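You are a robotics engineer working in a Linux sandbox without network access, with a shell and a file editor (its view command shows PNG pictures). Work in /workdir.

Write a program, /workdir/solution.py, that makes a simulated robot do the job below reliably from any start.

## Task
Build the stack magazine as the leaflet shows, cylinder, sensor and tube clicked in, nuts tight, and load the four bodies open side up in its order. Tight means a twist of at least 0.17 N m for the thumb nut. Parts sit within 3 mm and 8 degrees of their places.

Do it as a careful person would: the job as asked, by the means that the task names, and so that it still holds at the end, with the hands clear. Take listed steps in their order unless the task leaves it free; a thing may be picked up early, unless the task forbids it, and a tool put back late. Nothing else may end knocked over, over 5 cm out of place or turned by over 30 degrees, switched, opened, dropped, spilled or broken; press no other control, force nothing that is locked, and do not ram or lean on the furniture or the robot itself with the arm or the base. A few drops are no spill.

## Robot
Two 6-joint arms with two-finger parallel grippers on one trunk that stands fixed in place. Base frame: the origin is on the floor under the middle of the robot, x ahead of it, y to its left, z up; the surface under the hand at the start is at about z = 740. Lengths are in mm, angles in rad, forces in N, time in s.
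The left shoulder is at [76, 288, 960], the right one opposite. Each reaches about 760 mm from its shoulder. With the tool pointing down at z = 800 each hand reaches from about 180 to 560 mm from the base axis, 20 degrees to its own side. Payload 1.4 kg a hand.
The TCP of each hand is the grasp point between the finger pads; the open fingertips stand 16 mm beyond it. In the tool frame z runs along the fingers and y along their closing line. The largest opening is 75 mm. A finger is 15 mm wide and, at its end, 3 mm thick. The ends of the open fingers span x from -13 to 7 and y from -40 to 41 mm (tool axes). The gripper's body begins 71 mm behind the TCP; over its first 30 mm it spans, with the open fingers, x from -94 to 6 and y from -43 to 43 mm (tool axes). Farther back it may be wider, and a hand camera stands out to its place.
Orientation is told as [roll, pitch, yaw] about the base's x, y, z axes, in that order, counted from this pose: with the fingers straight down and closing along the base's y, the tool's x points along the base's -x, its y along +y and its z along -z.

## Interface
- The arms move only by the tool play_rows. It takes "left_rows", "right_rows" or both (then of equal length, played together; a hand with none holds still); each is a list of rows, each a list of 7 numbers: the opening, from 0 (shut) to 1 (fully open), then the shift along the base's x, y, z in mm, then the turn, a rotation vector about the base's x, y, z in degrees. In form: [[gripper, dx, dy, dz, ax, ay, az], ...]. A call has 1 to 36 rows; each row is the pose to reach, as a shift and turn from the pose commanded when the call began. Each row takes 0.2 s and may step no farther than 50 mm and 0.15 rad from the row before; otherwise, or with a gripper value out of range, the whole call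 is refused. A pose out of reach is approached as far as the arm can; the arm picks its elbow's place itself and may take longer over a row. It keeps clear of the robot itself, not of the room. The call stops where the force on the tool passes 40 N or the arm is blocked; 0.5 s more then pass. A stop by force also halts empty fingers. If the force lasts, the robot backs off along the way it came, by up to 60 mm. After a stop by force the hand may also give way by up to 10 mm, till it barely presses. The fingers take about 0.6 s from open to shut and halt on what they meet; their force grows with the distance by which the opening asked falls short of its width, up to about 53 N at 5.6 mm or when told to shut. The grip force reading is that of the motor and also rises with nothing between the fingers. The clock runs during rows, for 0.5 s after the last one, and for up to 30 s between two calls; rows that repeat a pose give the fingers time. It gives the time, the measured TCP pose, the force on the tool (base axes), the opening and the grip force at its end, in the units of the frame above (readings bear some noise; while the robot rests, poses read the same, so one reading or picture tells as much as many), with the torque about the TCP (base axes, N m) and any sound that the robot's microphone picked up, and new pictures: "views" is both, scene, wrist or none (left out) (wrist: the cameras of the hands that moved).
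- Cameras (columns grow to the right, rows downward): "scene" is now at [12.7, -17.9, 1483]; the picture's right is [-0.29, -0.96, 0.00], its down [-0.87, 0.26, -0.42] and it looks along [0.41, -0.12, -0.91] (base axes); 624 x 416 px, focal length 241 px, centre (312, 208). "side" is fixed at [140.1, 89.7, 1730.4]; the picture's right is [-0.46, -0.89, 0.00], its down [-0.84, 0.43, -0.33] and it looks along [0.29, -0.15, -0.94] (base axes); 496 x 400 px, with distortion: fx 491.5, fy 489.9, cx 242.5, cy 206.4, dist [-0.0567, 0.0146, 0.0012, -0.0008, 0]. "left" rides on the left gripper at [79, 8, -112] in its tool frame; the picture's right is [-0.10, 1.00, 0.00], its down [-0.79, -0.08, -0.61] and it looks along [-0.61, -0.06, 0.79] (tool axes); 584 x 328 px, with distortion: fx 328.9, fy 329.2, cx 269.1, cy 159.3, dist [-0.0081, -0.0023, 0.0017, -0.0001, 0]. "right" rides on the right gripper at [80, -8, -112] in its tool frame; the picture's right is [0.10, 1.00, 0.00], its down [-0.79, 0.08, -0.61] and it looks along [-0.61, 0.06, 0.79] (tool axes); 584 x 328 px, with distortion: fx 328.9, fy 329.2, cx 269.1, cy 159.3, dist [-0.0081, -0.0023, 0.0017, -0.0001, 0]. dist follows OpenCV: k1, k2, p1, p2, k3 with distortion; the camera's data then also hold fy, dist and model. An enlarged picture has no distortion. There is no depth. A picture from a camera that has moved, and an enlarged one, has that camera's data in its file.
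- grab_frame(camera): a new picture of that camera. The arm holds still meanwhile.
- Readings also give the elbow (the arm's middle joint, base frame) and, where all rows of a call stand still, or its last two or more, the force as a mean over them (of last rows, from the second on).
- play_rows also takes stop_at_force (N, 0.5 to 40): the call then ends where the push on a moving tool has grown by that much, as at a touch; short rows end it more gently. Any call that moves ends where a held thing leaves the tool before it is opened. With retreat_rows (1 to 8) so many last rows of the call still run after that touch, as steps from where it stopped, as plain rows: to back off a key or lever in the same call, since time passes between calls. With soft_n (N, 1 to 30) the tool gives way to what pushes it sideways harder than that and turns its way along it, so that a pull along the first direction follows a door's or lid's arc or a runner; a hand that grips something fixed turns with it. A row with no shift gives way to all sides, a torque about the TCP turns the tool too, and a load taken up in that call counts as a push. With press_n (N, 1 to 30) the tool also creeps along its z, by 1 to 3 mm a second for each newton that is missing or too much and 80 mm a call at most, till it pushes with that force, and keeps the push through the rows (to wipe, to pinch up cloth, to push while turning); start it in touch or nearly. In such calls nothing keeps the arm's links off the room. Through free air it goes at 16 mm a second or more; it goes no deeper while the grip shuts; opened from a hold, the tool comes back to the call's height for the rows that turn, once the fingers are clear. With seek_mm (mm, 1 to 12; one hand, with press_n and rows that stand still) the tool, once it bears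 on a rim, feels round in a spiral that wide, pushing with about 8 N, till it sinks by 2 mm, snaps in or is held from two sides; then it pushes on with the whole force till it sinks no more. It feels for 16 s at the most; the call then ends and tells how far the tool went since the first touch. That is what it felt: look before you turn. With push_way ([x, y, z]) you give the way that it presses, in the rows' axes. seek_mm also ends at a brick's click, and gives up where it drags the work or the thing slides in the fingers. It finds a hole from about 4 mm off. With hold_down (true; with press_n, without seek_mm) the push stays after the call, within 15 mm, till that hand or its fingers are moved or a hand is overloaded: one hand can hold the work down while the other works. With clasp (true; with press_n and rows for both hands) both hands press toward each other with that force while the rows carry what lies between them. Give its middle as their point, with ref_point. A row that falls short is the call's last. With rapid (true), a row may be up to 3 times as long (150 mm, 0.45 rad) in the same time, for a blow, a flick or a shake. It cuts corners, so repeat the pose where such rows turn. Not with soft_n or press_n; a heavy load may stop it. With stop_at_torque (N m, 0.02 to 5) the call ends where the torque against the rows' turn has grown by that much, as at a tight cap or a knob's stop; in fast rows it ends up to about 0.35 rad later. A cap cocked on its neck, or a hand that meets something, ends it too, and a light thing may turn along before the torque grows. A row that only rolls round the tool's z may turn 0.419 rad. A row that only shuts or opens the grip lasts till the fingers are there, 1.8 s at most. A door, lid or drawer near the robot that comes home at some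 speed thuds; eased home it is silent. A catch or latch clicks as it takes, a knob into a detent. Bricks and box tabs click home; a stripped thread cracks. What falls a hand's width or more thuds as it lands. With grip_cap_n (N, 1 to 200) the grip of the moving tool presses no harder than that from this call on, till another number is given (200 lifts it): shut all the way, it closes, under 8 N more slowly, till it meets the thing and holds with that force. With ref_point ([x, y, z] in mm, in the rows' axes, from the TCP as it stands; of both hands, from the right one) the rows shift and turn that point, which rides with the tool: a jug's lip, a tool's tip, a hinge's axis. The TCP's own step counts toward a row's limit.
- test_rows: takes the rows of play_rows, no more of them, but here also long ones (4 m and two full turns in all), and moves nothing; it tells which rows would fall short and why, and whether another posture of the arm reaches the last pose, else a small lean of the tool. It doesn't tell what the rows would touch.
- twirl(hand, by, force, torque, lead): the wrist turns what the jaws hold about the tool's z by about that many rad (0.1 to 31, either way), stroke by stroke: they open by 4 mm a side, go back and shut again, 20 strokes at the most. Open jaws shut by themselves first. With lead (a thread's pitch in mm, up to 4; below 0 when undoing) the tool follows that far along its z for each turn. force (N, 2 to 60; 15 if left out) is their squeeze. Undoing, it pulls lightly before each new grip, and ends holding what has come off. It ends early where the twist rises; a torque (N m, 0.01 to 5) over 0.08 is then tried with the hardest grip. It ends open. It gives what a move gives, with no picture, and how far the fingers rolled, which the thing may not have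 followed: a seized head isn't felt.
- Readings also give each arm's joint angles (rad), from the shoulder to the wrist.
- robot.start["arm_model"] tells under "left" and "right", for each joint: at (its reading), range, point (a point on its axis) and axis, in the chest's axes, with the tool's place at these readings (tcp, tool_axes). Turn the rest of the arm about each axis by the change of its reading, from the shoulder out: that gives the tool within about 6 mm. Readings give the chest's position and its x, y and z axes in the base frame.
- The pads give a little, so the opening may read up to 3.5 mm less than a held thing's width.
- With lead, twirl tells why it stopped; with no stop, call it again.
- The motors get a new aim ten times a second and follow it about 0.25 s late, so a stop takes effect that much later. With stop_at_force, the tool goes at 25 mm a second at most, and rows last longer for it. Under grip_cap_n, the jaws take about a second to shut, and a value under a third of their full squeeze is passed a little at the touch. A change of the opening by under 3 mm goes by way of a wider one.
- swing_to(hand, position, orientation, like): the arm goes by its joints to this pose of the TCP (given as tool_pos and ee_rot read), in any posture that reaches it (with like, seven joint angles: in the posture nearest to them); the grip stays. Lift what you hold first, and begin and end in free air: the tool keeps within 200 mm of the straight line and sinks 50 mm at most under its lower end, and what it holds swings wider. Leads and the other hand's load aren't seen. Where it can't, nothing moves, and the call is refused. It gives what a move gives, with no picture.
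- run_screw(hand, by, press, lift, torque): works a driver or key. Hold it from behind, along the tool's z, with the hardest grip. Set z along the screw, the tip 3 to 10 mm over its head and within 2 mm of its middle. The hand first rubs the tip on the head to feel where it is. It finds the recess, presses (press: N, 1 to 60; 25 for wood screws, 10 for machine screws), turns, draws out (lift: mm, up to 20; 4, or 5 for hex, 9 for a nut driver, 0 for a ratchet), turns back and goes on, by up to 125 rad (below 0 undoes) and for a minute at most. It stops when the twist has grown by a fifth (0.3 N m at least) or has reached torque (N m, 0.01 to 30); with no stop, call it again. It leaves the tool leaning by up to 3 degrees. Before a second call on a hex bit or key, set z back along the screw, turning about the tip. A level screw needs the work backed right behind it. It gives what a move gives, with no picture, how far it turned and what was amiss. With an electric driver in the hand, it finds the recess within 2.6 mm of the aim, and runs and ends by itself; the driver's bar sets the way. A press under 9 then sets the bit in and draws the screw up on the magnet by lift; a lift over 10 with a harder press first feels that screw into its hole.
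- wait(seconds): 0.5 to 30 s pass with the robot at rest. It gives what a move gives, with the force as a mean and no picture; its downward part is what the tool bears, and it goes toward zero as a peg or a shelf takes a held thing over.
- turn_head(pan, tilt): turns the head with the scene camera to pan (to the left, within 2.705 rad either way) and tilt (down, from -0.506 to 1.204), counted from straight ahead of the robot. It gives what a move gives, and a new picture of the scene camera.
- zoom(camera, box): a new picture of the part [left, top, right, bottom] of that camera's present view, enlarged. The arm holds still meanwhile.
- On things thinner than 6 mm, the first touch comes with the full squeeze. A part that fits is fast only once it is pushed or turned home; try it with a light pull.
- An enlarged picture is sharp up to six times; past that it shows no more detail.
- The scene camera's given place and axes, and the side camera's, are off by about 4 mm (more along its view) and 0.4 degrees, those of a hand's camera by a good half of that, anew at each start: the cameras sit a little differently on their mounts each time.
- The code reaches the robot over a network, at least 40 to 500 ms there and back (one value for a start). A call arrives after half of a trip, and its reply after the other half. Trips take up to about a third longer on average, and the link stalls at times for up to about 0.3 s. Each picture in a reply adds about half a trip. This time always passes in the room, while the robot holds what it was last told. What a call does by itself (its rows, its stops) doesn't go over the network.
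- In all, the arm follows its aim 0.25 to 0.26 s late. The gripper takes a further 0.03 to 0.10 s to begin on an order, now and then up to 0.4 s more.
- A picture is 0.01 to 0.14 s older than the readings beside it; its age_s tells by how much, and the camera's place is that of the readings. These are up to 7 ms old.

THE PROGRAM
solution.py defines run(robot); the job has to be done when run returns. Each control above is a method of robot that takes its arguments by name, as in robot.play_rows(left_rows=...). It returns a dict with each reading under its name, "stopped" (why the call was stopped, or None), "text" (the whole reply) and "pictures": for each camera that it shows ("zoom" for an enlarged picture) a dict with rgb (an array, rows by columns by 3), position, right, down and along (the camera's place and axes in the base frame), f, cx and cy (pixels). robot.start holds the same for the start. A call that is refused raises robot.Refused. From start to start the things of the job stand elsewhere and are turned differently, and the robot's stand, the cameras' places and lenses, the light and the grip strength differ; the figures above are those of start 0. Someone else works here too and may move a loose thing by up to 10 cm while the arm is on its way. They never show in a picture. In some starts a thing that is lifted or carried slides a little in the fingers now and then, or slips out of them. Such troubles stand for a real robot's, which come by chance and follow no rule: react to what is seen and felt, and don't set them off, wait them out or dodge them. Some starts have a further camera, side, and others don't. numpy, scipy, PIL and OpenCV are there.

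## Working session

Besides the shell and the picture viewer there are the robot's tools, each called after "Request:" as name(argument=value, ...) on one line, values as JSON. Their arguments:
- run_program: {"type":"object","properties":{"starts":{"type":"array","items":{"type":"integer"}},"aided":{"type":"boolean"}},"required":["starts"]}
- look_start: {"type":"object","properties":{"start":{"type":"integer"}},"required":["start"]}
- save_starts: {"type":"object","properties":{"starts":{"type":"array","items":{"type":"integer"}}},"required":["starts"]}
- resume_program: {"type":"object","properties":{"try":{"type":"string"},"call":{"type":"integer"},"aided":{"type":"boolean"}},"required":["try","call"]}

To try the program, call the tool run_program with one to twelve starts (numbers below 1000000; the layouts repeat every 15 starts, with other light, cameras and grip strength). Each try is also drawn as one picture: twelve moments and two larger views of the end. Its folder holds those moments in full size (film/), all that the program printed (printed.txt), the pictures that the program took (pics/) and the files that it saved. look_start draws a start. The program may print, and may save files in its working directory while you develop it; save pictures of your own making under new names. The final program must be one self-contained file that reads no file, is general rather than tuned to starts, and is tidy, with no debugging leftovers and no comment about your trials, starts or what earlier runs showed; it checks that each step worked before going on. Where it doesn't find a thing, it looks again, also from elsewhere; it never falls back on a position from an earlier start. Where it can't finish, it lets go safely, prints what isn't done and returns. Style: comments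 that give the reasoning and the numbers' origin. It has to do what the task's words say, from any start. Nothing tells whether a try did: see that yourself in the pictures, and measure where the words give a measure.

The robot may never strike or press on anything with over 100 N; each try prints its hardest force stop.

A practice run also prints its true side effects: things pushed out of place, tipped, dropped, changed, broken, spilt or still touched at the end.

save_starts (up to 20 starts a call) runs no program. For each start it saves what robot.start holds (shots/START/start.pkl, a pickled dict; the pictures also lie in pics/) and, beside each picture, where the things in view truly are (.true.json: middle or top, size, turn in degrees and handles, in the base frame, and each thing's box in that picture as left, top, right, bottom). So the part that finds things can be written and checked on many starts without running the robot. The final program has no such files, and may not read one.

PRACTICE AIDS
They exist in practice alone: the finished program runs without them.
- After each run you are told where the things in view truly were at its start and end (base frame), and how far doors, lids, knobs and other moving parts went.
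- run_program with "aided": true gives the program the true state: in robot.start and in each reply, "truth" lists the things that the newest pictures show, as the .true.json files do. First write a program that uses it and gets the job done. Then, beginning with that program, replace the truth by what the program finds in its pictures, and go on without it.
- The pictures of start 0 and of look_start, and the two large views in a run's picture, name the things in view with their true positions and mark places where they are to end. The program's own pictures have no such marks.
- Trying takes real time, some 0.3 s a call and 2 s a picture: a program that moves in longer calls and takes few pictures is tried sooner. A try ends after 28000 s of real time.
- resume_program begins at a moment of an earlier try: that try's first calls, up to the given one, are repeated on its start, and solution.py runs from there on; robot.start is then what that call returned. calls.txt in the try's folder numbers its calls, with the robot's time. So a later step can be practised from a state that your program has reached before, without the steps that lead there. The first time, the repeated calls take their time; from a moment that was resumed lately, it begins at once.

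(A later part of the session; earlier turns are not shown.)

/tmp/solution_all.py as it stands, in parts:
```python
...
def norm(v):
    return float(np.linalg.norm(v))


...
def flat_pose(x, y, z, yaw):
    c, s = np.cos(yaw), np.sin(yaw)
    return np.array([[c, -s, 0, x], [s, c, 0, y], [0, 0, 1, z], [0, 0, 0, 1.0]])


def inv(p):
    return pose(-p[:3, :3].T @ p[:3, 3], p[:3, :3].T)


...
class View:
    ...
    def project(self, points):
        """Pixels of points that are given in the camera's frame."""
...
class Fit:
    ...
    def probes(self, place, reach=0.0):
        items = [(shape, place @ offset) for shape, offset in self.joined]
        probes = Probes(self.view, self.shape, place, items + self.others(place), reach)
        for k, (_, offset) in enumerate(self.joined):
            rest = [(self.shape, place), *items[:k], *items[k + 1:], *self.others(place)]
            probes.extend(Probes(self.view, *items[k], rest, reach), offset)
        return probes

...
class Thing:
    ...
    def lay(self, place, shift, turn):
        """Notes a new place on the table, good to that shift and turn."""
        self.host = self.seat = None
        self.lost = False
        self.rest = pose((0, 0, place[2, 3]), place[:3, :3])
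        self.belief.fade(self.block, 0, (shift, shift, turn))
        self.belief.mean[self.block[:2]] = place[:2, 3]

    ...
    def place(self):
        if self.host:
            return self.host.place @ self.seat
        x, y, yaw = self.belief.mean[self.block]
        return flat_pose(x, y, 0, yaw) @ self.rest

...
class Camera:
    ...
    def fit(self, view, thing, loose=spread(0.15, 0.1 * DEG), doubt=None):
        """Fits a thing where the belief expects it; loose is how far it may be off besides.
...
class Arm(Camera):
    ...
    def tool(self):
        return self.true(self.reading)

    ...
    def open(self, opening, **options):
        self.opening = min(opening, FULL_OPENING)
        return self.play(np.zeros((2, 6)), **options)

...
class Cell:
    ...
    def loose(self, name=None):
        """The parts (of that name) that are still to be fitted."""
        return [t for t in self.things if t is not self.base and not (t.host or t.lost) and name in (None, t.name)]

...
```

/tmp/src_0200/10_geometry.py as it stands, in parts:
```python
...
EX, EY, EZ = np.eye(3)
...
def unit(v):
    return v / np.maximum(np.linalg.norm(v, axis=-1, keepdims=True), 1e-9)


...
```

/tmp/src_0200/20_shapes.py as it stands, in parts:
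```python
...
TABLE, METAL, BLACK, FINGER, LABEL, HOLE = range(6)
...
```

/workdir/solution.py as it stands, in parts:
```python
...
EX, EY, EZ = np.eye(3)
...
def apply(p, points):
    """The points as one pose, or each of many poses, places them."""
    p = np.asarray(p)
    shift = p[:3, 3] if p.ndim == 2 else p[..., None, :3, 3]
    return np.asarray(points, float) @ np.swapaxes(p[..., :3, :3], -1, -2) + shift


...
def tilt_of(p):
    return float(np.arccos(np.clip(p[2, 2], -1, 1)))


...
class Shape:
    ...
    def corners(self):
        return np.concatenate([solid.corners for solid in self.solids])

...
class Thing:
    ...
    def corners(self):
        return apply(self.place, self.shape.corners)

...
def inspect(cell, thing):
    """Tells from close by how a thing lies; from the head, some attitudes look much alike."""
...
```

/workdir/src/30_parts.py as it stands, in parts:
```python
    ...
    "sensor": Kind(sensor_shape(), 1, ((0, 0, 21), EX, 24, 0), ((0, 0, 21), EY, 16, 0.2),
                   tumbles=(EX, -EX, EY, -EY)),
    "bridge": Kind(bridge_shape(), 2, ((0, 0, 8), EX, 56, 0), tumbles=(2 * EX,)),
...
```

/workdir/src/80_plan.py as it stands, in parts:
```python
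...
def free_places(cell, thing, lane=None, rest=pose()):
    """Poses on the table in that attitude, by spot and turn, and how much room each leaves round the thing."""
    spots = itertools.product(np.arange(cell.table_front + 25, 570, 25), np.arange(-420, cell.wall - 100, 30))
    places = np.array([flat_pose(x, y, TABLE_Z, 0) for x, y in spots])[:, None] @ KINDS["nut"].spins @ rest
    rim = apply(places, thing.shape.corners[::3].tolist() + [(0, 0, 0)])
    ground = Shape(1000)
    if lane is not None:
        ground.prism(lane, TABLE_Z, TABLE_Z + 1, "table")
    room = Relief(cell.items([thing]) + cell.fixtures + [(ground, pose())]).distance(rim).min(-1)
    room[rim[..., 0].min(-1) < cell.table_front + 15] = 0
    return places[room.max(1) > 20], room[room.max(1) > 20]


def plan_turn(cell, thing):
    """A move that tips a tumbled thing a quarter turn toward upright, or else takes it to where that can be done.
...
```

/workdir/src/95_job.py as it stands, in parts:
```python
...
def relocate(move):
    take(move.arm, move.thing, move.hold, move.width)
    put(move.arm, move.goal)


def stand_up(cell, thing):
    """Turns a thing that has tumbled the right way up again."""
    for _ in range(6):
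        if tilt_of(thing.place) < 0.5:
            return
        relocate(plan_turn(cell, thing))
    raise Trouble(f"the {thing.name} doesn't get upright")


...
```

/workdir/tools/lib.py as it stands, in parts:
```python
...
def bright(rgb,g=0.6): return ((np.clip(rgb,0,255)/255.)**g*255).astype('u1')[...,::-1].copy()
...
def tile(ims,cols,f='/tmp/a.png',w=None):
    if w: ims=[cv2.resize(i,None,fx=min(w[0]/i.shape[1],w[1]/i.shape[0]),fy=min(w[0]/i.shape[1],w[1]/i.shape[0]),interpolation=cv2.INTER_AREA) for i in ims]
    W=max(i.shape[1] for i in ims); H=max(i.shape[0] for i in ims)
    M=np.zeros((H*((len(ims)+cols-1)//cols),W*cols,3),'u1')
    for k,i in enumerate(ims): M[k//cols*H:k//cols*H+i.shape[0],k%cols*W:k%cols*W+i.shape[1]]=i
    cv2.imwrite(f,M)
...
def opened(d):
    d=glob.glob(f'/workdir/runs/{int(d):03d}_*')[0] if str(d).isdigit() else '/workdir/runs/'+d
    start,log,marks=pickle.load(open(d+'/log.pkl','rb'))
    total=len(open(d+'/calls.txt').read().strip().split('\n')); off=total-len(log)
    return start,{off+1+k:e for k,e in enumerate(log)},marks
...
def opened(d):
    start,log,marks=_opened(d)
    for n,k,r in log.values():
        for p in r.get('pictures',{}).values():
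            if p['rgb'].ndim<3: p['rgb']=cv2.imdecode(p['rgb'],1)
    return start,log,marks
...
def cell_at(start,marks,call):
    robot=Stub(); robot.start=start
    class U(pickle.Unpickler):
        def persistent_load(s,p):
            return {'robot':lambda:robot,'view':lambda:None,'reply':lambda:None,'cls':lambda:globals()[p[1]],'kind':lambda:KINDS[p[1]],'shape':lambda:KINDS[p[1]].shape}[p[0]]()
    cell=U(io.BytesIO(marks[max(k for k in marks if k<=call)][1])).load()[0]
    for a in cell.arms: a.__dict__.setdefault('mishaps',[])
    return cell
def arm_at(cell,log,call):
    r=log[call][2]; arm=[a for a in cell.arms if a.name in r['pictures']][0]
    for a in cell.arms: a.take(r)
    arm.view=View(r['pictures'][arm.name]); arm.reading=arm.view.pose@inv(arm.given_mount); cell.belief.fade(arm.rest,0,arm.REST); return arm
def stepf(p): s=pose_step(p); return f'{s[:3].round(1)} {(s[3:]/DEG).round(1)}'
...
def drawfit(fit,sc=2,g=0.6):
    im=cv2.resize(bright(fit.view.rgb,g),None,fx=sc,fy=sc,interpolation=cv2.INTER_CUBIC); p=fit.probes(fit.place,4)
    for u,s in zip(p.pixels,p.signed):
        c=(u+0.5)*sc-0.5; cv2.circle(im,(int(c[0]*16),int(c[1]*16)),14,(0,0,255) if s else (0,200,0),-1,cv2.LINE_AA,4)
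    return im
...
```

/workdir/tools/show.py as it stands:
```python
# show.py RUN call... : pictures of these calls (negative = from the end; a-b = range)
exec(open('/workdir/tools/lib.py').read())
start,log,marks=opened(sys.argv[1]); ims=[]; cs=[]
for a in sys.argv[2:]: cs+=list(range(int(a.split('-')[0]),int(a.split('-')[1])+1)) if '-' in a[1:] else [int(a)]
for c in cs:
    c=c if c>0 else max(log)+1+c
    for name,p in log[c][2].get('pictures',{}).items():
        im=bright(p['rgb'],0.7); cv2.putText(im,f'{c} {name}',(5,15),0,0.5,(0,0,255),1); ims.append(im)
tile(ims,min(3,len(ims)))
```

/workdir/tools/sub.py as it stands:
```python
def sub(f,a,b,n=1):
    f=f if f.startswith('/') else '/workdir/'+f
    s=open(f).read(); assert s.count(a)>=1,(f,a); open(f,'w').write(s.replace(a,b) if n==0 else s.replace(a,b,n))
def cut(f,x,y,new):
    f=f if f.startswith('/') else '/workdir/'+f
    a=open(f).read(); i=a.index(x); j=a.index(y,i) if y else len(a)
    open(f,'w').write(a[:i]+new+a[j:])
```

```bash
cd /workdir; export OMP_NUM_THREADS=1; grep -E "nut" runs/051_start7/trace.txt | sed 's/  */ /g' | cut -c1-170 | head -30; python3 tools/show.py 051_start7 20 51 50; cat src/40_vision.py
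```

```text
[12 8s] search scene nut 0.91 [ 557.2 -364.1 740. ] yaw -12.0 tilt 0.0
[12 8s] search scene nut 0.91 [ 341.6 -148.7 740. ] yaw -12.0 tilt 0.0
[19 77s] -- TIP nut:r lean 30/50 w22 cost 3.6 from [ 344. -148.] to [ 484. -386.] -69
[20 96s] fit right nut sup 0.22 innov [ 4.6 5.3 -0.1] [ 0.2 -0.3 0.1]
[20 96s] fit right nut sup 0.21 innov [ 4.8 5.1 -0.4] [ 0. -0.1 0. ]
[20 96s] !!!!! TROUBLE the nut isn't where it was expected < tip relocate new take sight
[47 160s] search scene nut 0.91 [ 560. -364.4 740. ] yaw -4.0 tilt 0.0
[47 160s] search scene nut 0.91 [ 343.6 -148.4 740. ] yaw 4.0 tilt 0.0
[50 203s] search right nut 0.91 [ 563.1 -361.7 740. ] yaw -12.0 tilt 0.0
[50 203s] search right nut 0.85 [ 564.9 -362. 751. ] yaw 180.0 tilt 90.0
[50 203s] inspect nut [ 563.3 -361.9 740. ] yaw -12.4 tilt 0.0 TRUE [566.0, -360.0] z[740.0, 752.0] yaw 115.0 tilt 0
[51 209s] search right nut 0.78 [ 347. -148.1 740. ] yaw 0.0 tilt 0.0
[51 209s] search right nut 0.69 [ 342.1 -150.9 751. ] yaw 48.0 tilt 90.0
[51 209s] fit right nut sup 0.32 innov [-1.5 -2.4 0.7] [-0. 0. -0.2]
[51 209s] fit right nut sup 0.34 innov [ 0. 1.9 -7.5] [-1.1 0.1 0. ]
[51 209s] inspect nut LOST [ 342.1 -150.9 751. ] yaw 48.0 tilt 90.0 TRUE [347.0, -146.0] z[740.0, 752.0] yaw -7.0 tilt 0
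[51 209s] SURVEY? nut LOST [ 342.1 -150.9 751. ] yaw 48.0 tilt 90.0 TRUE [347.0, -146.0] z[740.0, 752.0] yaw -7.0 tilt 0


# ---------------------------------------------------------------------------
# Vision: fit a shape's edges to a picture.
# ---------------------------------------------------------------------------

class View:
    """A picture with its lens, and the camera's place as the robot reads it."""

    def __init__(self, picture):
        self.rgb = np.asarray(picture["rgb"], np.float32)
        self.size = np.array(self.rgb.shape[1::-1])
        self.f = np.array([picture["f"], picture.get("fy", picture["f"])], float)
        self.centre = np.array([picture["cx"], picture["cy"]]) - 0.5  # pixel 0 spans 0 to 1
        self.dist = np.array(picture.get("dist", np.zeros(5)), float)
        axes = np.c_[picture["right"], picture["down"], picture["along"]]
        self.pose = pose(picture["position"], Rotation.from_matrix(axes).as_matrix())

    def project(self, points):
        """Pixels of points that are given in the camera's frame."""
        xy = points[..., :2] / np.maximum(points[..., 2:], 1.0)
        if self.dist.any():
            k1, k2, p1, p2, _ = self.dist
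            x, y = xy[..., 0], xy[..., 1]
            r2 = np.minimum(x * x + y * y, 2.0)  # the polynomial folds back far outside the picture
            gain = 1 + r2 * (k1 + k2 * r2)
            xy = np.stack([x * gain + 2 * p1 * x * y + p2 * (r2 + 2 * x * x),
                           y * gain + 2 * p2 * x * y + p1 * (r2 + 2 * y * y)], -1)
        return xy * self.f + self.centre

    def rays(self, pixels):
        """The directions in which pixels look, but for the slight distortion."""
        return unit(np.insert((pixels - self.centre) / self.f, 2, 1.0, -1))

    def inside(self, pixels, margin=0.0):
        return ((pixels >= margin) & (pixels <= self.size - 1 - margin)).all(-1)

    def sample(self, pixels):
        pixels = pixels.astype(np.float32)
        return cv2.remap(self.rgb, pixels[..., 0], pixels[..., 1], cv2.INTER_LINEAR,
                         borderMode=cv2.BORDER_REPLICATE)


class Probes:
    """The edge points of a shape that a view should show, and what lies to either side of each."""

    def __init__(self, view, shape, place, others=(), reach=0.0):
        self.view = view
        local, tangents = shape.edges(inv(place)[:3, 3])
        points = apply(place, local)
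        pixels = view.project(points)
        index = np.flatnonzero(view.inside(pixels, 3) & (points[:, 2] > 30))
        points, pixels, tangents = points[index], pixels[index], tangents[index] @ place[:3, :3].T
        along = view.project(points + 0.1 * tangents) - pixels
        scale = view.f[0] / points[:, 2]  # pixels to the mm
        stretch = np.linalg.norm(along, axis=1) / (0.1 * scale)
        normals = unit(along)[:, ::-1] * [1, -1]
        # Rays 1.2 pixels (0.25 mm at least) to either side tell which materials meet at the edge.
        aside = np.c_[normals, np.zeros(len(index))] * np.maximum(0.25, 1.2 / scale)[:, None]
        rays = unit(np.concatenate([points, points - aside, points + aside]))
        depth, faces, stuff = (a.reshape(3, len(index), *a.shape[1:])
                               for a in cast(others if shape.clear else [(shape, place), *others], rays))
        distance = np.linalg.norm(points, axis=1)
        keep = (depth[0] > distance - 0.3) & (stretch > 0.3)
        keep &= (depth[1:] > distance - 4 - 3 / scale).all(0)
        same = stuff[1] == stuff[2]
        crease = same & ((faces[1] * faces[2]).sum(1) < 0.8) & ~np.isin(stuff[1], (TABLE, BLACK, FINGER))
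        contrast = PALETTE[stuff[2]] - PALETTE[stuff[1]]
        strength = np.linalg.norm(contrast, axis=1)
        signed = strength > np.where((stuff[1:] == METAL).any(0), 0.7, 0.25)
        dim = np.isin(stuff[1:], (BLACK, FINGER)).all(0)
        # Creases are rounded and metal has highlights, so outlines of known contrast count most.
        # Where a wall meets a floor, its shadow smears the edge.
        weight = np.where(signed, 1.0, np.where(same, 0.25, 0.35))
        corner = ~same & (depth[1:] < distance + 1.5 + 3 / scale).all(0)
        weight *= np.where(corner & ((faces[1] * faces[2]).sum(1) < 0.8), 0.4, 1.0)
        if shape.clear:
            covered = shape.solids[0].hit(inv(place)[:3, 3], rays @ place[:3, :3])[0].reshape(3, -1) < np.inf
            keep &= (covered[1] != covered[2]) & same
            signed, weight = np.ones_like(keep), np.ones(len(keep))
            contrast = np.outer(np.where(covered[2], 1, -1), (-1, 0, 1))
        else:
            keep &= (~same | crease) & ~dim
        if others:
            # The outline of a thing in front (a finger, mostly) would be taken for the edge.
            wide = np.c_[normals, np.zeros(len(index))] * np.maximum(0.8, min(reach, 6) / scale)[:, None]
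            front = cast(others, unit(np.concatenate([points - wide, points + wide])))[0]
            keep &= front.reshape(2, -1).min(0) > distance - 8
        self.local = local[index[keep]]
        self.pixels, self.normals, self.scale = pixels[keep], normals[keep], scale[keep]
        # A clear wall makes light ground darker and dark ground lighter, but both a little bluer.
        self.signed, self.contrast = signed[keep], unit(contrast[keep]) * (4 if shape.clear else 1)
        self.weight = (weight * np.minimum(1.0, stretch))[keep]

    def __len__(self):
        return len(self.local)

    def extend(self, more, offset):
        """Takes in the probes of another shape, which has the pose offset in this one's frame."""
        more.local = apply(offset, more.local)
        for name in ("local", "pixels", "normals", "scale", "signed", "contrast", "weight"):
            setattr(self, name, np.concatenate([getattr(self, name), getattr(more, name)]))

    def respond(self, reach, blur=1.0):
        """The edge's strength (grey levels a pixel) at each whole offset along the normals."""
        pad = int(3 * blur + 1)
        offsets = np.arange(-reach - pad, reach + pad + 1.0)
        pixels = self.pixels[:, None] + offsets[:, None] * self.normals[:, None]
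        along = (self.normals[:, ::-1] * [1, -1])[:, None]
        profile = sum(self.view.sample(pixels + k * along) for k in (-1.2, 0, 1.2)) / 3
        slope = ndimage.gaussian_filter1d(profile, blur, axis=1, order=1)[:, pad:-pad]
        size = np.linalg.norm(slope, axis=2)
        expected = np.einsum("nkc,nc->nk", slope, self.contrast)
        return np.where(self.signed[:, None], np.clip(expected, 0, size), size)

    def scan(self, reach):
        """Finds each probe's candidate edges, to a fraction of a pixel."""
        s = self.respond(reach)
        left, mid, right = s[:, :-2], s[:, 1:-1], s[:, 2:]
        peak = (mid > left) & (mid >= right) & (mid > 2.5)  # about three times the grain
        fraction = 0.5 * (left - right) / np.minimum(left - 2 * mid + right, -1e-6)
        self.offsets = np.arange(1.0 - reach, reach) + np.where(peak, fraction, 0)
        self.peaks = np.where(peak, mid, 0)

    def misses(self, pixels, width):
        """How far the best edge lies from these pixels along the normals, and its strength."""
        gaps = self.offsets - ((pixels - self.pixels) * self.normals).sum(1)[:, None]
        best = (self.peaks ** 0.7 * np.exp(-0.5 * (gaps / np.reshape(width, (-1, 1))) ** 2)).argmax(1)
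        rows = np.arange(len(best))
        return gaps[rows, best], self.peaks[rows, best]

    def slopes(self, place):
        """How each probe moves along its normal with a small step of the shape in its own frame."""
        points = apply(place, self.local)
        n = self.normals * self.view.f
        push = np.c_[n, -(n * points[:, :2]).sum(1) / points[:, 2]] / points[:, 2:]
        push = push @ place[:3, :3]
        return np.c_[push, np.cross(self.local, push)]


def best_shift(view, probes, reach):
    """The shift in the picture, up to reach pixels, that lays the probes on the most edges."""
    stride = max(1.5, reach / 22)
    smooth = cv2.GaussianBlur(view.rgb, (0, 0), 0.8 * stride)
    slope = np.stack([cv2.Sobel(smooth, -1, 1, 0), cv2.Sobel(smooth, -1, 0, 1)], -1) * stride / 8
    steps = np.arange(-round(reach / stride), round(reach / stride) + 1) * stride
    shifts = np.stack(np.meshgrid(steps, steps), -1).reshape(-1, 2)
    score = np.zeros(len(shifts))
    chosen = np.arange(0, len(probes), max(1, len(probes) // 250))
    for k in chosen:
        at = np.rint(probes.pixels[k] + shifts).astype(int)
        seen = view.inside(at)
        across = slope[at[seen, 1], at[seen, 0]] @ probes.normals[k]
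        s = across @ probes.contrast[k] if probes.signed[k] else np.linalg.norm(across, axis=1)
        score[seen] += probes.weight[k] * np.tanh(s / 20)  # a strong edge counts no more than a fair one
    return shifts[score.argmax()], score.max() / probes.weight[chosen].sum()


class Fit:
    """A shape's pose in the camera's frame, fitted to a view.

    guess and cov are the prior: a pose, and the covariance of a small step in the shape's frame.
    joined lists shapes that are fast to it and their poses in its frame; others(place) lists what
    else is in sight. support is the share of the edges that was found.
    """

    def __init__(self, view, shape, guess, cov, others=lambda place: [], joined=()):
        self.view, self.shape, self.guess, self.others, self.joined = view, shape, guess, others, joined
        self.prior = np.linalg.inv(cov)
        self.place, self.information, self.support = guess, np.zeros((6, 6)), 0.0

    def probes(self, place, reach=0.0):
        items = [(shape, place @ offset) for shape, offset in self.joined]
        probes = Probes(self.view, self.shape, place, items + self.others(place), reach)
        for k, (_, offset) in enumerate(self.joined):
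            rest = [(self.shape, place), *items[:k], *items[k + 1:], *self.others(place)]
            probes.extend(Probes(self.view, *items[k], rest, reach), offset)
        return probes

    def solve(self, slopes, gaps, weights):
        offset = pose_step(inv(self.guess) @ self.place)
        self.information = slopes.T @ (slopes * weights[:, None])
        step = np.linalg.solve(self.information + self.prior,
                               slopes.T @ (gaps * weights) - self.prior @ offset)
        self.place = self.place @ step_pose(step)

    def search(self, reach, turns=((0, 0, 0),)):
        """Moves the shape as far as reach pixels across the view, and by one of these turns, to its best match."""
        starts = [self.guess @ pose(axes=rot(turn)) for turn in turns]
        found = [(*best_shift(self.view, probes, reach), probes, start)
                 for probes, start in zip(map(self.probes, starts), starts) if len(probes) >= 8]
        if found:
            shift, _, probes, self.place = max(found, key=lambda match: match[1])
            for _ in range(2):
                moved = self.view.project(apply(self.place, probes.local)) - probes.pixels
                self.solve(probes.slopes(self.place), ((shift - moved) * probes.normals).sum(1),
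                           np.full(len(probes), 4.0 / len(probes)))
        return self

    def refine(self, widths):
        """Draws the shape onto the edges that lie within each of these widths (mm) in turn."""
        for width in widths:
            probes = self.probes(self.place, 4)
            if len(probes) < 8:
                self.support = 0.0
                break
            probes.scan(int(min(40, 2.5 * width * np.median(probes.scale) + 3)))
            band = np.maximum(width * probes.scale, 0.8)
            # An edge is good to about 0.3 pixels, the model to 0.15 mm; six neighbours share their errors.
            variance = 6 * (0.3 ** 2 + (max(0.15, 0.3 * width) * probes.scale) ** 2)
            for _ in range(3):
                gaps, strength = probes.misses(self.view.project(apply(self.place, probes.local)), band)
                trust = strength / (strength + 6) / (1 + (gaps / (0.7 * band)) ** 2) ** 2
                self.solve(probes.slopes(self.place), gaps, probes.weight * trust / variance)
            found = (strength > 0) & (np.abs(gaps) < np.maximum(0.6 * probes.scale, 1.0))
            self.support = float(np.average(found, weights=probes.weight ** 2))
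        return self

    @property
    def cov(self):
        return np.linalg.inv(self.information + self.prior)
```

View /tmp/a.png

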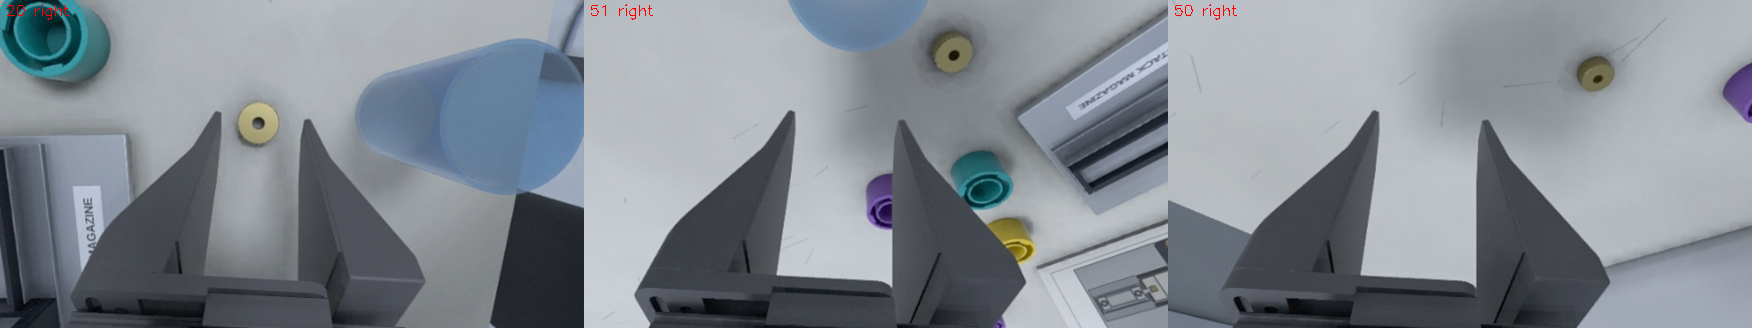

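```bash
cd /workdir; export OMP_NUM_THREADS=1; cat > /tmp/q.py <<'E'
exec(open('/workdir/tools/lib.py').read())
start,log,marks=opened('051_start7'); print(sorted(marks))
cell=cell_at(start,marks,min(marks))
ims=[]
for c in (20,51):
    arm=arm_at(cell,log,c)
    nut=min(cell.things,key=lambda t:norm(t.place[:2,3]-(345,-147)))
    nut.lay(flat_pose(345,-147,740,0),4,0.1)
    f=arm.fit(arm.view,nut); print(f.support,stepf(inv(f.guess)@f.place))
    p=f.probes(f.place,4); print(len(p),p.signed.sum(),p.weight.round(2),p.scale.mean())
    im=drawfit(f,8); u=(arm.view.project(f.place[:3,3])*8).astype(int); ims.append(im[max(u[1]-280,0):u[1]+280,u[0]-280:u[0]+280])
    im=cv2.resize(bright(arm.view.rgb),None,fx=8,fy=8,interpolation=cv2.INTER_CUBIC); ims.append(im[max(u[1]-280,0):u[1]+280,u[0]-280:u[0]+280])
tile(ims,2)
E
python3 /tmp/q.py; cat src/20_shapes.py
```

```text
[20, 34, 51, 61]
0.16664997246911512 [ 4.3  4.9 -1.5] [ 0. -0.  0.]
114 114 [1. 1. 1. 1. 1. 1. 1. 1. 1. 1. 1. 1. 1. 1. 1. 1. 1. 1. 1. 1. 1. 1. 1. 1. 1. 1. 1. 1. 1. 1. 1. 1. 1. 1. 1. 1. 1. 1. 1. 1. 1. 1. 1. 1. 1. 1. 1. 1. 1. 1. 1. 1. 1. 1. 1. 1.
 1. 1. 1. 1. 1. 1. 1. 1. 1. 1. 1. 1. 1. 1. 1. 1. 1. 1. 1. 1. 1. 1. 1. 1. 1. 1. 1. 1. 1. 1. 1. 1. 1. 1. 1. 1. 1. 1. 1. 1. 1. 1. 1. 1. 1. 1. 1. 1. 1. 1. 1. 1. 1. 1. 1. 1.
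 1. 1.] 1.9097190566139777
0.43473662588703843 [-2.5 -1.6 11.1] [ 0.1 -0.1 -0. ]
175 150 [0.92 0.93 0.94 0.95 0.97 0.98 1.   1.   1.   1.   1.   1.   1.   1.   1.   1.   1.   1.   1.   1.   1.   1.   1.   1.   0.98 0.97 0.95 0.94 1.   1.   1.   1.   1.
 1.   1.   1.   1.   1.   0.99 0.98 0.96 0.94 0.93 0.92 0.91 0.9  0.9  0.9  0.9  0.91 0.23 0.23 0.24 0.24 0.25 0.25 0.25 0.25 0.25 0.25 0.25 0.25 0.25 0.25 0.25 0.25
 0.25 0.25 0.25 0.25 0.25 0.25 0.25 0.24 0.24 0.94 0.93 0.92 0.91 0.9  0.9  0.9  0.9  0.91 0.92 0.93 0.94 0.96 0.98 0.99 1.   1.   1.   1.   1.   1.   1.   1.   1.
 1.   0.4  0.4  0.4  0.4  0.38 0.9  0.9  0.37 0.38 0.4  0.4  1.   1.   1.   1.   1.   1.   1.   1.   1.   0.99 0.97 0.93 0.94 0.96 0.98 1.   1.   1.   1.   1.   1.
 1.   0.4  0.4  0.4  0.4  0.38 0.9  0.9  0.37 0.38 0.4  0.4  0.4  0.4  0.4  0.4  0.37 0.9  0.9  0.93 0.99 1.   1.   1.   1.   1.   0.96 0.91 0.9  0.37 0.38 0.4  0.4
 0.43 0.43 0.43 0.43 0.43 0.43 0.43 0.43 0.44 0.44] 1.8112588321855216


# ---------------------------------------------------------------------------
# Shapes: convex solids with bores, their edges, and what a ray meets.
# ---------------------------------------------------------------------------

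# Each material's colour as a share of the table's brightness, read off pictures. Bare metal
# mirrors its surroundings, so its edges are sought with either sign of contrast.
COLOURS = {
    "table": (1.0, 1.0, 1.0), "metal": (0.85, 0.92, 1.05), "black": (0.15, 0.15, 0.18),
    "finger": (0.27, 0.27, 0.27), "label": (1.2, 1.2, 1.25), "hole": (0.3, 0.3, 0.3),
    "white": (1.0, 1.0, 1.1), "yellow": (1.05, 0.85, 0.15), "brass": (0.8, 0.68, 0.35),
    "blue": (0.1, 0.35, 0.9), "red": (0.6, 0.12, 0.12),
    "purple": (0.4, 0.18, 0.6), "teal": (0.1, 0.5, 0.5), "clear": (0.5, 0.65, 0.8),
}
MATERIALS = list(COLOURS)
PALETTE = np.array(list(COLOURS.values()))
TABLE, METAL, BLACK, FINGER, LABEL, HOLE = range(6)


class Solid:
    """The space inside some planes and, if a radius is given, inside a round wall."""

    def __init__(self, normals, offsets, material, corners, centre=None, axis=None, radius=None):
        self.normals, self.offsets = np.array(normals, float), np.array(offsets, float)
        self.material, self.corners = MATERIALS.index(material), corners
        self.centre, self.axis, self.radius = centre, axis, radius
        self.bores = []

    def span(self, eye, rays):
        """Where rays enter and leave the solid, and the surface normals there."""
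        slope = rays @ self.normals.T
        slope[np.abs(slope) < 1e-9] = 1e-9
        t = (self.offsets - self.normals @ eye) / slope
        enter, leave = np.where(slope < 0, t, -1e9), np.where(slope > 0, t, 1e9)
        n_in, n_out = self.normals[enter.argmax(1)], self.normals[leave.argmin(1)]
        enter, leave = enter.max(1), leave.min(1)
        if self.radius:
            o = eye - self.centre
            o = o - self.axis * (o @ self.axis)
            d = rays - np.outer(rays @ self.axis, self.axis)
            a, b = (d * d).sum(1) + 1e-12, d @ o
            square = b * b - a * (o @ o - self.radius ** 2)
            root = np.sqrt(np.maximum(square, 0))
            t0, t1 = (-b - root) / a, np.where(square > 0, (-b + root) / a, -1e9)
            n_in = np.where((t0 > enter)[:, None], (o + d * t0[:, None]) / self.radius, n_in)
            n_out = np.where((t1 < leave)[:, None], (o + d * t1[:, None]) / self.radius, n_out)
            enter, leave = np.maximum(enter, t0), np.minimum(leave, t1)
        return enter, leave, n_in, n_out

    def hit(self, eye, rays):
        enter, leave, normal, _ = self.span(eye, rays)
        material = np.full(len(rays), self.material)
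        for bore in self.bores:
            b0, b1, _, wall = bore.span(eye, rays)
            inside = (b0 <= enter + 1e-6) & (enter < b1)
            enter = np.where(inside, b1, enter)
            normal = np.where(inside[:, None], -wall, normal)
            material[inside] = bore.material
        return np.where((enter < leave) & (enter > 0), enter, np.inf), normal, material


def spokes(axis, count):
    """Unit vectors, evenly spread round one of the three axes."""
    angle = np.arange(count)[:, None] * 2 * np.pi / count
    first = np.roll(axis, 1)
    return np.cos(angle) * first + np.sin(angle) * np.cross(axis, first)


def round_solid(start, axis, length, radius, material):
    start = np.array(start, float)
    rim = start + radius * spokes(axis, 16)
    return Solid([-axis, axis], [-axis @ start, axis @ start + length], material,
                 np.r_[rim, rim + length * axis], start, axis, radius)


class Shape:
    """A rigid thing: solids that hide what lies behind them, and the edges that they show."""

    def __init__(self, spacing, clear=False):
        self.spacing = spacing  # mm between two probes along an edge
        self.clear = clear  # only its outline shows well, and what is behind it shows through faintly
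        self.solids, self.barrels = [], []
        self.points, self.tangents = np.zeros((0, 3)), np.zeros((0, 3))

    def corners(self):
        return np.concatenate([solid.corners for solid in self.solids])

    def middle(self):
        return (self.corners.min(0) + self.corners.max(0)) / 2

    def extent(self):
        return np.linalg.norm(self.corners - self.middle, axis=1).max() + 1

    def count(self, length):
        return max(1, int(round(length / self.spacing)))

    def line(self, a, b):
        a, b = np.array(a, float), np.array(b, float)
        n = self.count(norm(b - a))
        self.points = np.r_[self.points, a + np.outer((np.arange(n) + 0.5) / n, b - a)]
        self.tangents = np.r_[self.tangents, np.tile(unit(b - a), (n, 1))]

    def circle(self, centre, axis, radius):
        out = spokes(axis, max(12, self.count(2 * np.pi * radius)))
        self.points = np.r_[self.points, centre + radius * out]
        self.tangents = np.r_[self.tangents, np.cross(axis, out)]

    def loft(self, lower, upper, material):
        """The convex solid between two outlines with matching corners."""
        middle = (lower.mean(0) + upper.mean(0)) / 2
        faces = [lower[:3], upper[:3], *zip(lower, upper, np.roll(lower, -1, 0))]
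        normals = [unit(np.cross(b - a, c - a)) for a, b, c in faces]
        normals = [n * np.sign(n @ (face[0] - middle)) for n, face in zip(normals, faces)]
        offsets = [n @ face[0] for n, face in zip(normals, faces)]
        self.solids.append(Solid(normals, offsets, material, np.r_[lower, upper]))
        for k in range(len(lower)):
            self.line(lower[k - 1], lower[k])
            self.line(upper[k - 1], upper[k])
            self.line(lower[k], upper[k])

    def prism(self, outline, low, high, material, axis=2):
        """A convex outline, in the two other axes, drawn out along one axis."""
        outline = np.array(outline, float)
        self.loft(np.insert(outline, axis, low, 1), np.insert(outline, axis, high, 1), material)

    def box(self, x, y, z, material):
        self.prism([(x[0], y[0]), (x[1], y[0]), (x[1], y[1]), (x[0], y[1])], *z, material)

    def rod(self, start, length, radius, material, axis=EZ):
        solid = round_solid(start, axis, length, radius, material)
        self.solids.append(solid)
        self.barrels.append((solid.centre, axis, length, radius, self.count(length)))
        self.circle(solid.centre, axis, radius)
        self.circle(solid.centre + length * axis, axis, radius)

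    def bore(self, start, length, radius, material):
        """An upright hole in the solid that was added last."""
        hole = round_solid(np.subtract(start, 0.01 * EZ), EZ, length + 0.02, radius, material)
        self.solids[-1].bores.append(hole)
        self.circle(np.array(start, float), EZ, radius)
        self.circle(start + length * EZ, EZ, radius)

    def edges(self, eye):
        """Points and tangents of all edges, with the outlines of round walls as seen from eye."""
        points, tangents = [self.points], [self.tangents]
        for start, axis, length, radius, n in self.barrels:
            out = eye - start - axis * ((eye - start) @ axis)
            cos = min(radius / max(norm(out), 1e-6), 1.0)
            for side in (-1, 1):
                rim = unit(out) * cos + side * np.sqrt(1 - cos ** 2) * np.cross(axis, unit(out))
                points.append(start + radius * rim + np.outer((np.arange(n) + 0.5) / n, length * axis))
                tangents.append(np.tile(axis, (n, 1)))
        return np.concatenate(points), np.concatenate(tangents)


def cast(items, rays):
    """What rays from the camera meet first; items are (shape, pose in the camera's frame)."""
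    depth, normal = np.full(len(rays), np.inf), np.zeros((len(rays), 3))
    material = np.full(len(rays), TABLE)
    for shape, place in items:
        eye, local = inv(place)[:3, 3], rays @ place[:3, :3]
        near = np.flatnonzero(np.linalg.norm(np.cross(local, shape.middle - eye), axis=1) < shape.extent)
        for solid in shape.solids if len(near) else ():
            t, n, m = solid.hit(eye, local[near])
            nearer = t < depth[near]
            depth[near[nearer]], material[near[nearer]] = t[nearer], m[nearer]
            normal[near[nearer]] = n[nearer] @ place[:3, :3].T
    return depth, normal, material
```

View /tmp/a.png

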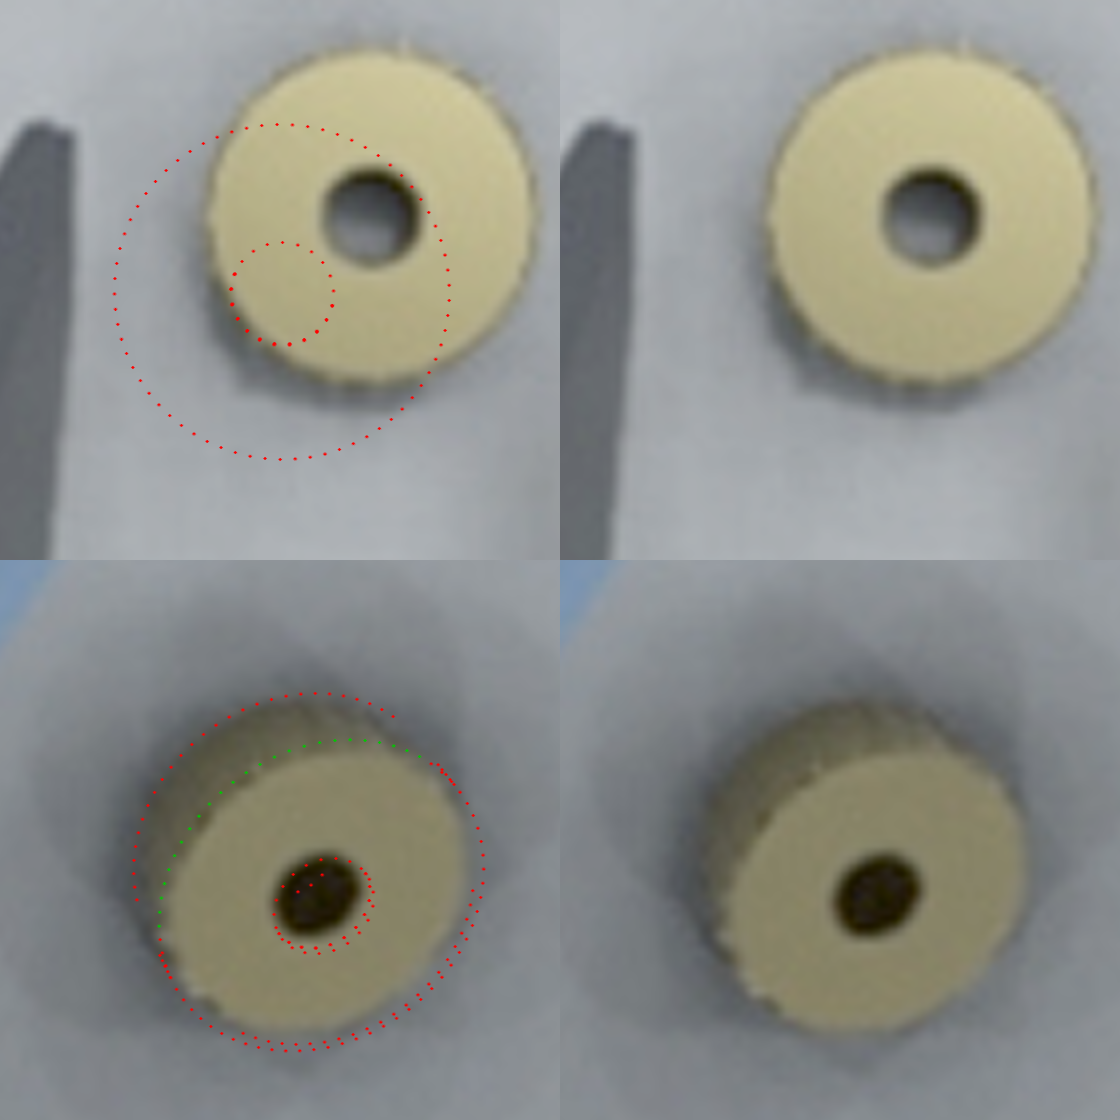

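```bash
cd /workdir; export OMP_NUM_THREADS=1
cp -r src /tmp/src_0210
cat > /tmp/nutfit.py <<'E'
exec(open('/workdir/tools/lib.py').read())
out=[]
def cases():
    start,log,marks=opened('051_start7'); cell=cell_at(start,marks,min(marks))
    for c in (20,51):
        arm=arm_at(cell,log,c); nut=min(cell.things,key=lambda t:norm(t.place[:2,3]-(345,-147))); nut.lay(flat_pose(345,-147,740,0),4,0.1)
        yield '7',c,arm,nut
    for s in range(71,81):
        start,log,marks=opened(f'045_start{s}')
        for m in marks:
            if marks[m][0]=='plan nut':
                cell=cell_at(start,marks,m); k=0
                for c in range(m+1,m+9):
                    p=log[c][2].get('pictures',{})
                    if ('left' in p or 'right' in p) and k<2:
                        arm=arm_at(cell,log,c); nut=min(cell.loose('nut'),key=lambda t:norm(t.place[:3,3]-arm.tool[:3,3])); k+=1
                        if norm(nut.place[:3,3]-arm.tool[:3,3])<90: yield s,c,arm,nut
for s,c,arm,nut in cases():
    f=arm.fit(arm.view,nut); out.append((s,c,f.support,f.place[:3,3]))
pickle.dump(out,open(sys.argv[1],'wb'))
E
python3 /tmp/nutfit.py /tmp/n0.pkl
cat > /tmp/e.py <<'E'
exec(open('/workdir/tools/sub.py').read())
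f='/workdir/src/40_vision.py'
sub(f,'''        strength = np.linalg.norm(contrast, axis=1)
        signed = strength > np.where((stuff[1:] == METAL).any(0), 0.7, 0.25)
''','''        signed = np.linalg.norm(contrast, axis=1) > np.where((stuff[1:] == METAL).any(0), 0.7, 0.25)
        # Brass may shine lighter than the table, and a clear wall makes dark ground lighter, so
        # there only the change of hue counts.
        by_hue = (stuff[1:] == BRASS).any(0) & (stuff[1:] == TABLE).any(0)
        bluer = stuff[2] == TABLE
''')
sub(f,'''            signed, weight = np.ones_like(keep), np.ones(len(keep))
            contrast = np.outer(np.where(covered[2], 1, -1), (-1, 0, 1))
''','''            signed, by_hue, bluer, weight = np.ones_like(keep), np.ones_like(keep), covered[2], np.ones(len(keep))
''')
sub(f,'''        # A clear wall makes light ground darker and dark ground lighter, but both a little bluer.
        self.signed, self.contrast = signed[keep], unit(contrast[keep]) * (4 if shape.clear else 1)
''','''        hue = np.outer(np.where(bluer, 4, -4), unit(EZ - EX))
        self.signed, self.contrast = signed[keep], np.where(by_hue[:, None], hue, unit(contrast))[keep]
''')
f='/workdir/src/20_shapes.py'
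sub(f,'''    "white": (1.0, 1.0, 1.1), "yellow": (1.05, 0.85, 0.15), "brass": (0.8, 0.68, 0.35),''','''    "brass": (0.8, 0.68, 0.35), "white": (1.0, 1.0, 1.1), "yellow": (1.05, 0.85, 0.15),''')
sub(f,'LABEL, HOLE = range(6)','LABEL, HOLE, BRASS = range(7)')
E
python3 /tmp/e.py; grep -n "def unit" -A4 src/10_geometry.py; python3 /tmp/nutfit.py /tmp/n1.pkl; python3 -c "
import pickle,numpy as np
np.set_printoptions(precision=2,suppress=True)
a,b=[pickle.load(open(f'/tmp/n{k}.pkl','rb')) for k in (0,1)]
for x,y in zip(a,b): print(x[0],x[1],round(x[2],2),round(y[2],2),y[3]-x[3],end=' | ')
print(np.mean([x[2] for x in a[2:]]),np.mean([x[2] for x in b[2:]]))
"
```

```text
19:def unit(v):
20-    return v / np.maximum(np.linalg.norm(v, axis=-1, keepdims=True), 1e-9)
21-
22-
23-def norm(v):
7 20 0.17 1.0 [ 5.56 -5.81  8.18] | 7 51 0.43 0.88 [ 3.14 -4.49 11.79] | 71 121 0.0 0.0 [-0.71  0.14 -0.19] | 71 142 0.9 0.96 [ 0.02 -0.18  1.54] | 71 143 0.9 0.97 [ 0.04 -0.01  0.94] | 71 241 1.0 1.0 [ 0.04 -0.44  2.01] | 71 242 1.0 1.0 [0.02 0.01 0.25] | 71 251 0.95 0.98 [-0.14 -0.11  1.29] | 71 252 0.91 0.93 [-0.03 -0.09  1.41] | 72 104 0.81 0.85 [ 0.01 -0.06 -0.05] | 72 105 0.62 0.81 [ 0.01 -0.01  0.02] | 72 187 0.99 0.98 [-0.01  0.02  0.32] | 72 188 0.99 0.99 [-0.   -0.01  0.44] | 73 165 0.98 0.99 [0.03 0.09 0.41] | 73 166 0.97 0.99 [-0.01  0.04  0.42] | 73 251 0.87 0.95 [ 0.12 -0.04  0.43] | 73 252 0.69 0.78 [-0.18 -0.13  0.59] | 74 127 0.74 0.83 [-0.11 -0.01  0.33] | 74 128 0.69 0.81 [-0.01 -0.03  0.52] | 74 219 0.8 0.87 [0.09 0.04 0.15] | 74 220 0.77 0.89 [ 0.05  0.07 -0.41] | 75 105 0.73 0.81 [0.06 0.05 0.03] | 75 106 0.66 0.83 [ 0.14 -0.03  0.12] | 75 257 0.85 0.91 [ 0.04 -0.1   0.48] | 75 258 0.84 0.96 [ 0.19 -0.09  0.7 ] | 76 107 0.98 0.96 [-0.09  0.09  0.35] | 76 108 0.99 0.99 [-0.02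  0.01  0.46] | 76 190 0.82 0.86 [-0.01 -0.02 -0.01] | 76 191 0.66 0.83 [-0.01 -0.   -0.02] | 77 113 0.77 0.86 [ 0.02 -0.   -0.08] | 77 114 0.62 0.76 [-0.15 -0.03 -0.42] | 77 196 0.85 0.92 [-0.14  0.12  0.1 ] | 77 197 0.79 0.91 [-0.4   0.01  0.11] | 78 106 0.87 0.92 [ 0.06 -0.06  0.1 ] | 78 107 0.84 0.93 [-0.1  -0.08  0.06] | 78 189 0.83 0.89 [0.11 0.02 0.07] | 78 190 0.77 0.91 [ 0.01 -0.02 -0.  ] | 79 134 0.78 0.83 [ 0.17  0.01 -0.12] | 79 135 0.71 0.83 [-0.03 -0.03  0.17] | 79 218 0.88 0.91 [ 0.06 -0.04  0.1 ] | 79 219 0.77 0.91 [-0.03 -0.06  0.03] | 80 151 0.73 0.81 [-0.07 -0.01  0.05] | 80 152 0.68 0.82 [0.03 0.03 0.21] | 80 195 0.43 0.37 [ 0.03  0.06 -0.01] | 80 196 0.14 0.41 [ 5.64 -0.65  1.87] | 80 290 0.99 0.98 [-0.    0.05  0.33] | 80 291 0.99 0.99 [0.01 0.01 0.46] | 0.7895078047802616 0.8599528874693871
```

```bash
cd /workdir; export OMP_NUM_THREADS=1; cat > /tmp/e.py <<'E'
exec(open('/workdir/tools/sub.py').read())
f='/workdir/src/80_plan.py'
sub(f,'''    rim = apply(places, thing.shape.corners[::3].tolist() + [(0, 0, 0)])
''','''    rim = apply(places, [*thing.shape.corners[::3], thing.shape.middle])
''')
f='/workdir/src/30_parts.py'
sub(f,'''                   tumbles=(EX, -EX, EY, -EY)),''','''                   tumbles=(EX, -EX, EY, -EY, 2 * EY)),''')
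f='/workdir/src/95_job.py'
sub(f,'''    for _ in range(6):
        if tilt_of(thing.place) < 0.5:
            return
        relocate(plan_turn(cell, thing))
''','''    for _ in range(9):
        if tilt_of(thing.place) < 0.5:
            return
        relocate(plan_turn(cell, thing))
        if tilt_of(thing.place) < 0.5:
            inspect(cell, thing)  # while it lay, its two ends may have been mistaken
        if thing.lost:
            break
''')
E
python3 /tmp/e.py; cat dev/shim.py; cat tools/build.sh; tools/build.sh dev/shim.py dev/trace.py; python3 -c "import ast;ast.parse(open('solution.py').read())"
```

```text
# ======================= development shim (not part of the final program) =======================
import pickle, time, traceback, io, base64, zlib
np.set_printoptions(suppress=True, precision=2, linewidth=200)
NAMES={'magazine base':'base','pusher block':'pusher','tube bridge':'bridge','feed cylinder':'cylinder','light sensor':'sensor','thumb nut':'nut','stack tube':'tube','wide-bore cylinder body':'body'}
RESUME=None; STOP_AFTER=None; LOG=[]; CELL=[]
def say(*a): LOG.append(f'[{CELL[0].robot.n} {CELL[0].robot.t:.0f}s] '+' '.join(map(str,a)))
def _pack(r):
    r=dict(r); r['pictures']={k:{**p,'rgb':cv2.imencode('.jpg',np.ascontiguousarray(p['rgb']),[cv2.IMWRITE_JPEG_QUALITY,97,cv2.IMWRITE_JPEG_SAMPLING_FACTOR,cv2.IMWRITE_JPEG_SAMPLING_FACTOR_444])[1]} for k,p in r.get('pictures',{}).items()}; return r
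class Shim:
    def __init__(s,robot):
        s.r=robot; s.start=robot.start; s.Refused=robot.Refused; s.log=[]; s.truth=robot.start.get('truth'); s.t=0; s.n=RESUME[0] if RESUME else 0; s.marks={}
    def __getattr__(s,name):
        def f(**k):
            try: r=getattr(s.r,name)(**k)
            except s.Refused as e: say("!!!!! REFUSED",e,"<"," ".join(f.name for f in traceback.extract_stack()[-7:-1])); raise
            s.n+=1
            s.log.append((name,k,_pack(r))); s.t=r.get('t',s.t)
            if r.get('truth'): s.truth=r['truth']
            for key in r:
                if 'out of reach' in key: say('   ~',key[:5],r[key][:150])
            if r.get('heard') or (r.get('stopped') and 'stop_at_torque' not in k): say('   ~',r.get('heard') or '',r.get('stopped') or '')
            return r
        return f
    def save(s):
        pickle.dump((s.start,s.log,s.marks),open("log.pkl","wb")); open('trace.txt','w').write('\n'.join(LOG)+'\n')
def true_of(cell,thing,place=None):
    place=thing.place if place is None else place
    c=[t for t in cell.robot.truth or [] if NAMES.get(t['name'])==thing.name.split()[-1]]
    return min(c,key=lambda t:norm(np.subtract(t['centre'],place[:3,3]))) if c else None
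def fmt(p): return f'{p[:3,3].round(1)} yaw {yaw_of(p)/DEG:.1f} tilt {tilt_of(p)/DEG:.1f}'
def tfmt(t): return f"TRUE {t['centre'][:2]} z{t['foot_top_z']} yaw {t['yaw']} tilt {t['tilt']}" if t else ''
def stepf(p): s=pose_step(p); return f'{s[:3].round(1)} {(s[3:]/DEG).round(1)}'
class _P(pickle.Pickler):
    def persistent_id(s,o):
        if isinstance(o,Shim): return ('robot',)
        if isinstance(o,View): return ('view',)
        if isinstance(o,dict) and 'pictures' in o: return ('reply',)
        if isinstance(o,type) and globals().get(o.__name__) is o: return ('cls',o.__name__)
        if isinstance(o,(Kind,Shape)):
            for n,k in KINDS.items():
                if o is k: return ('kind',n)
                if o is k.shape: return ('shape',n)
def _loads(b,robot):
    class U(pickle.Unpickler):
        def persistent_load(s,p):
            return {'robot':lambda:robot,'view':lambda:None,'reply':lambda:None,'cls':lambda:globals()[p[1]],'kind':lambda:KINDS[p[1]],'shape':lambda:KINDS[p[1]].shape}[p[0]]()
    return U(io.BytesIO(b)).load()
def checkpoint(cell,tag,obj=None):
    f=io.BytesIO(); _P(f).dump((cell,obj)); cell.robot.marks[cell.robot.n]=(tag,f.getvalue())
def restore(robot):
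    n,b=RESUME; cell,obj=_loads(zlib.decompress(base64.b64decode(b)),robot)
    for a in cell.arms: a.take(robot.start)
    for c in cell.arms+[cell.head]: c.frame()
    return cell,obj
#!/bin/sh
# build.sh [extra files] -> solution.py
cd /workdir; cat src/[0-9]*.py "$@" > solution.py; python3 -m py_compile solution.py
```

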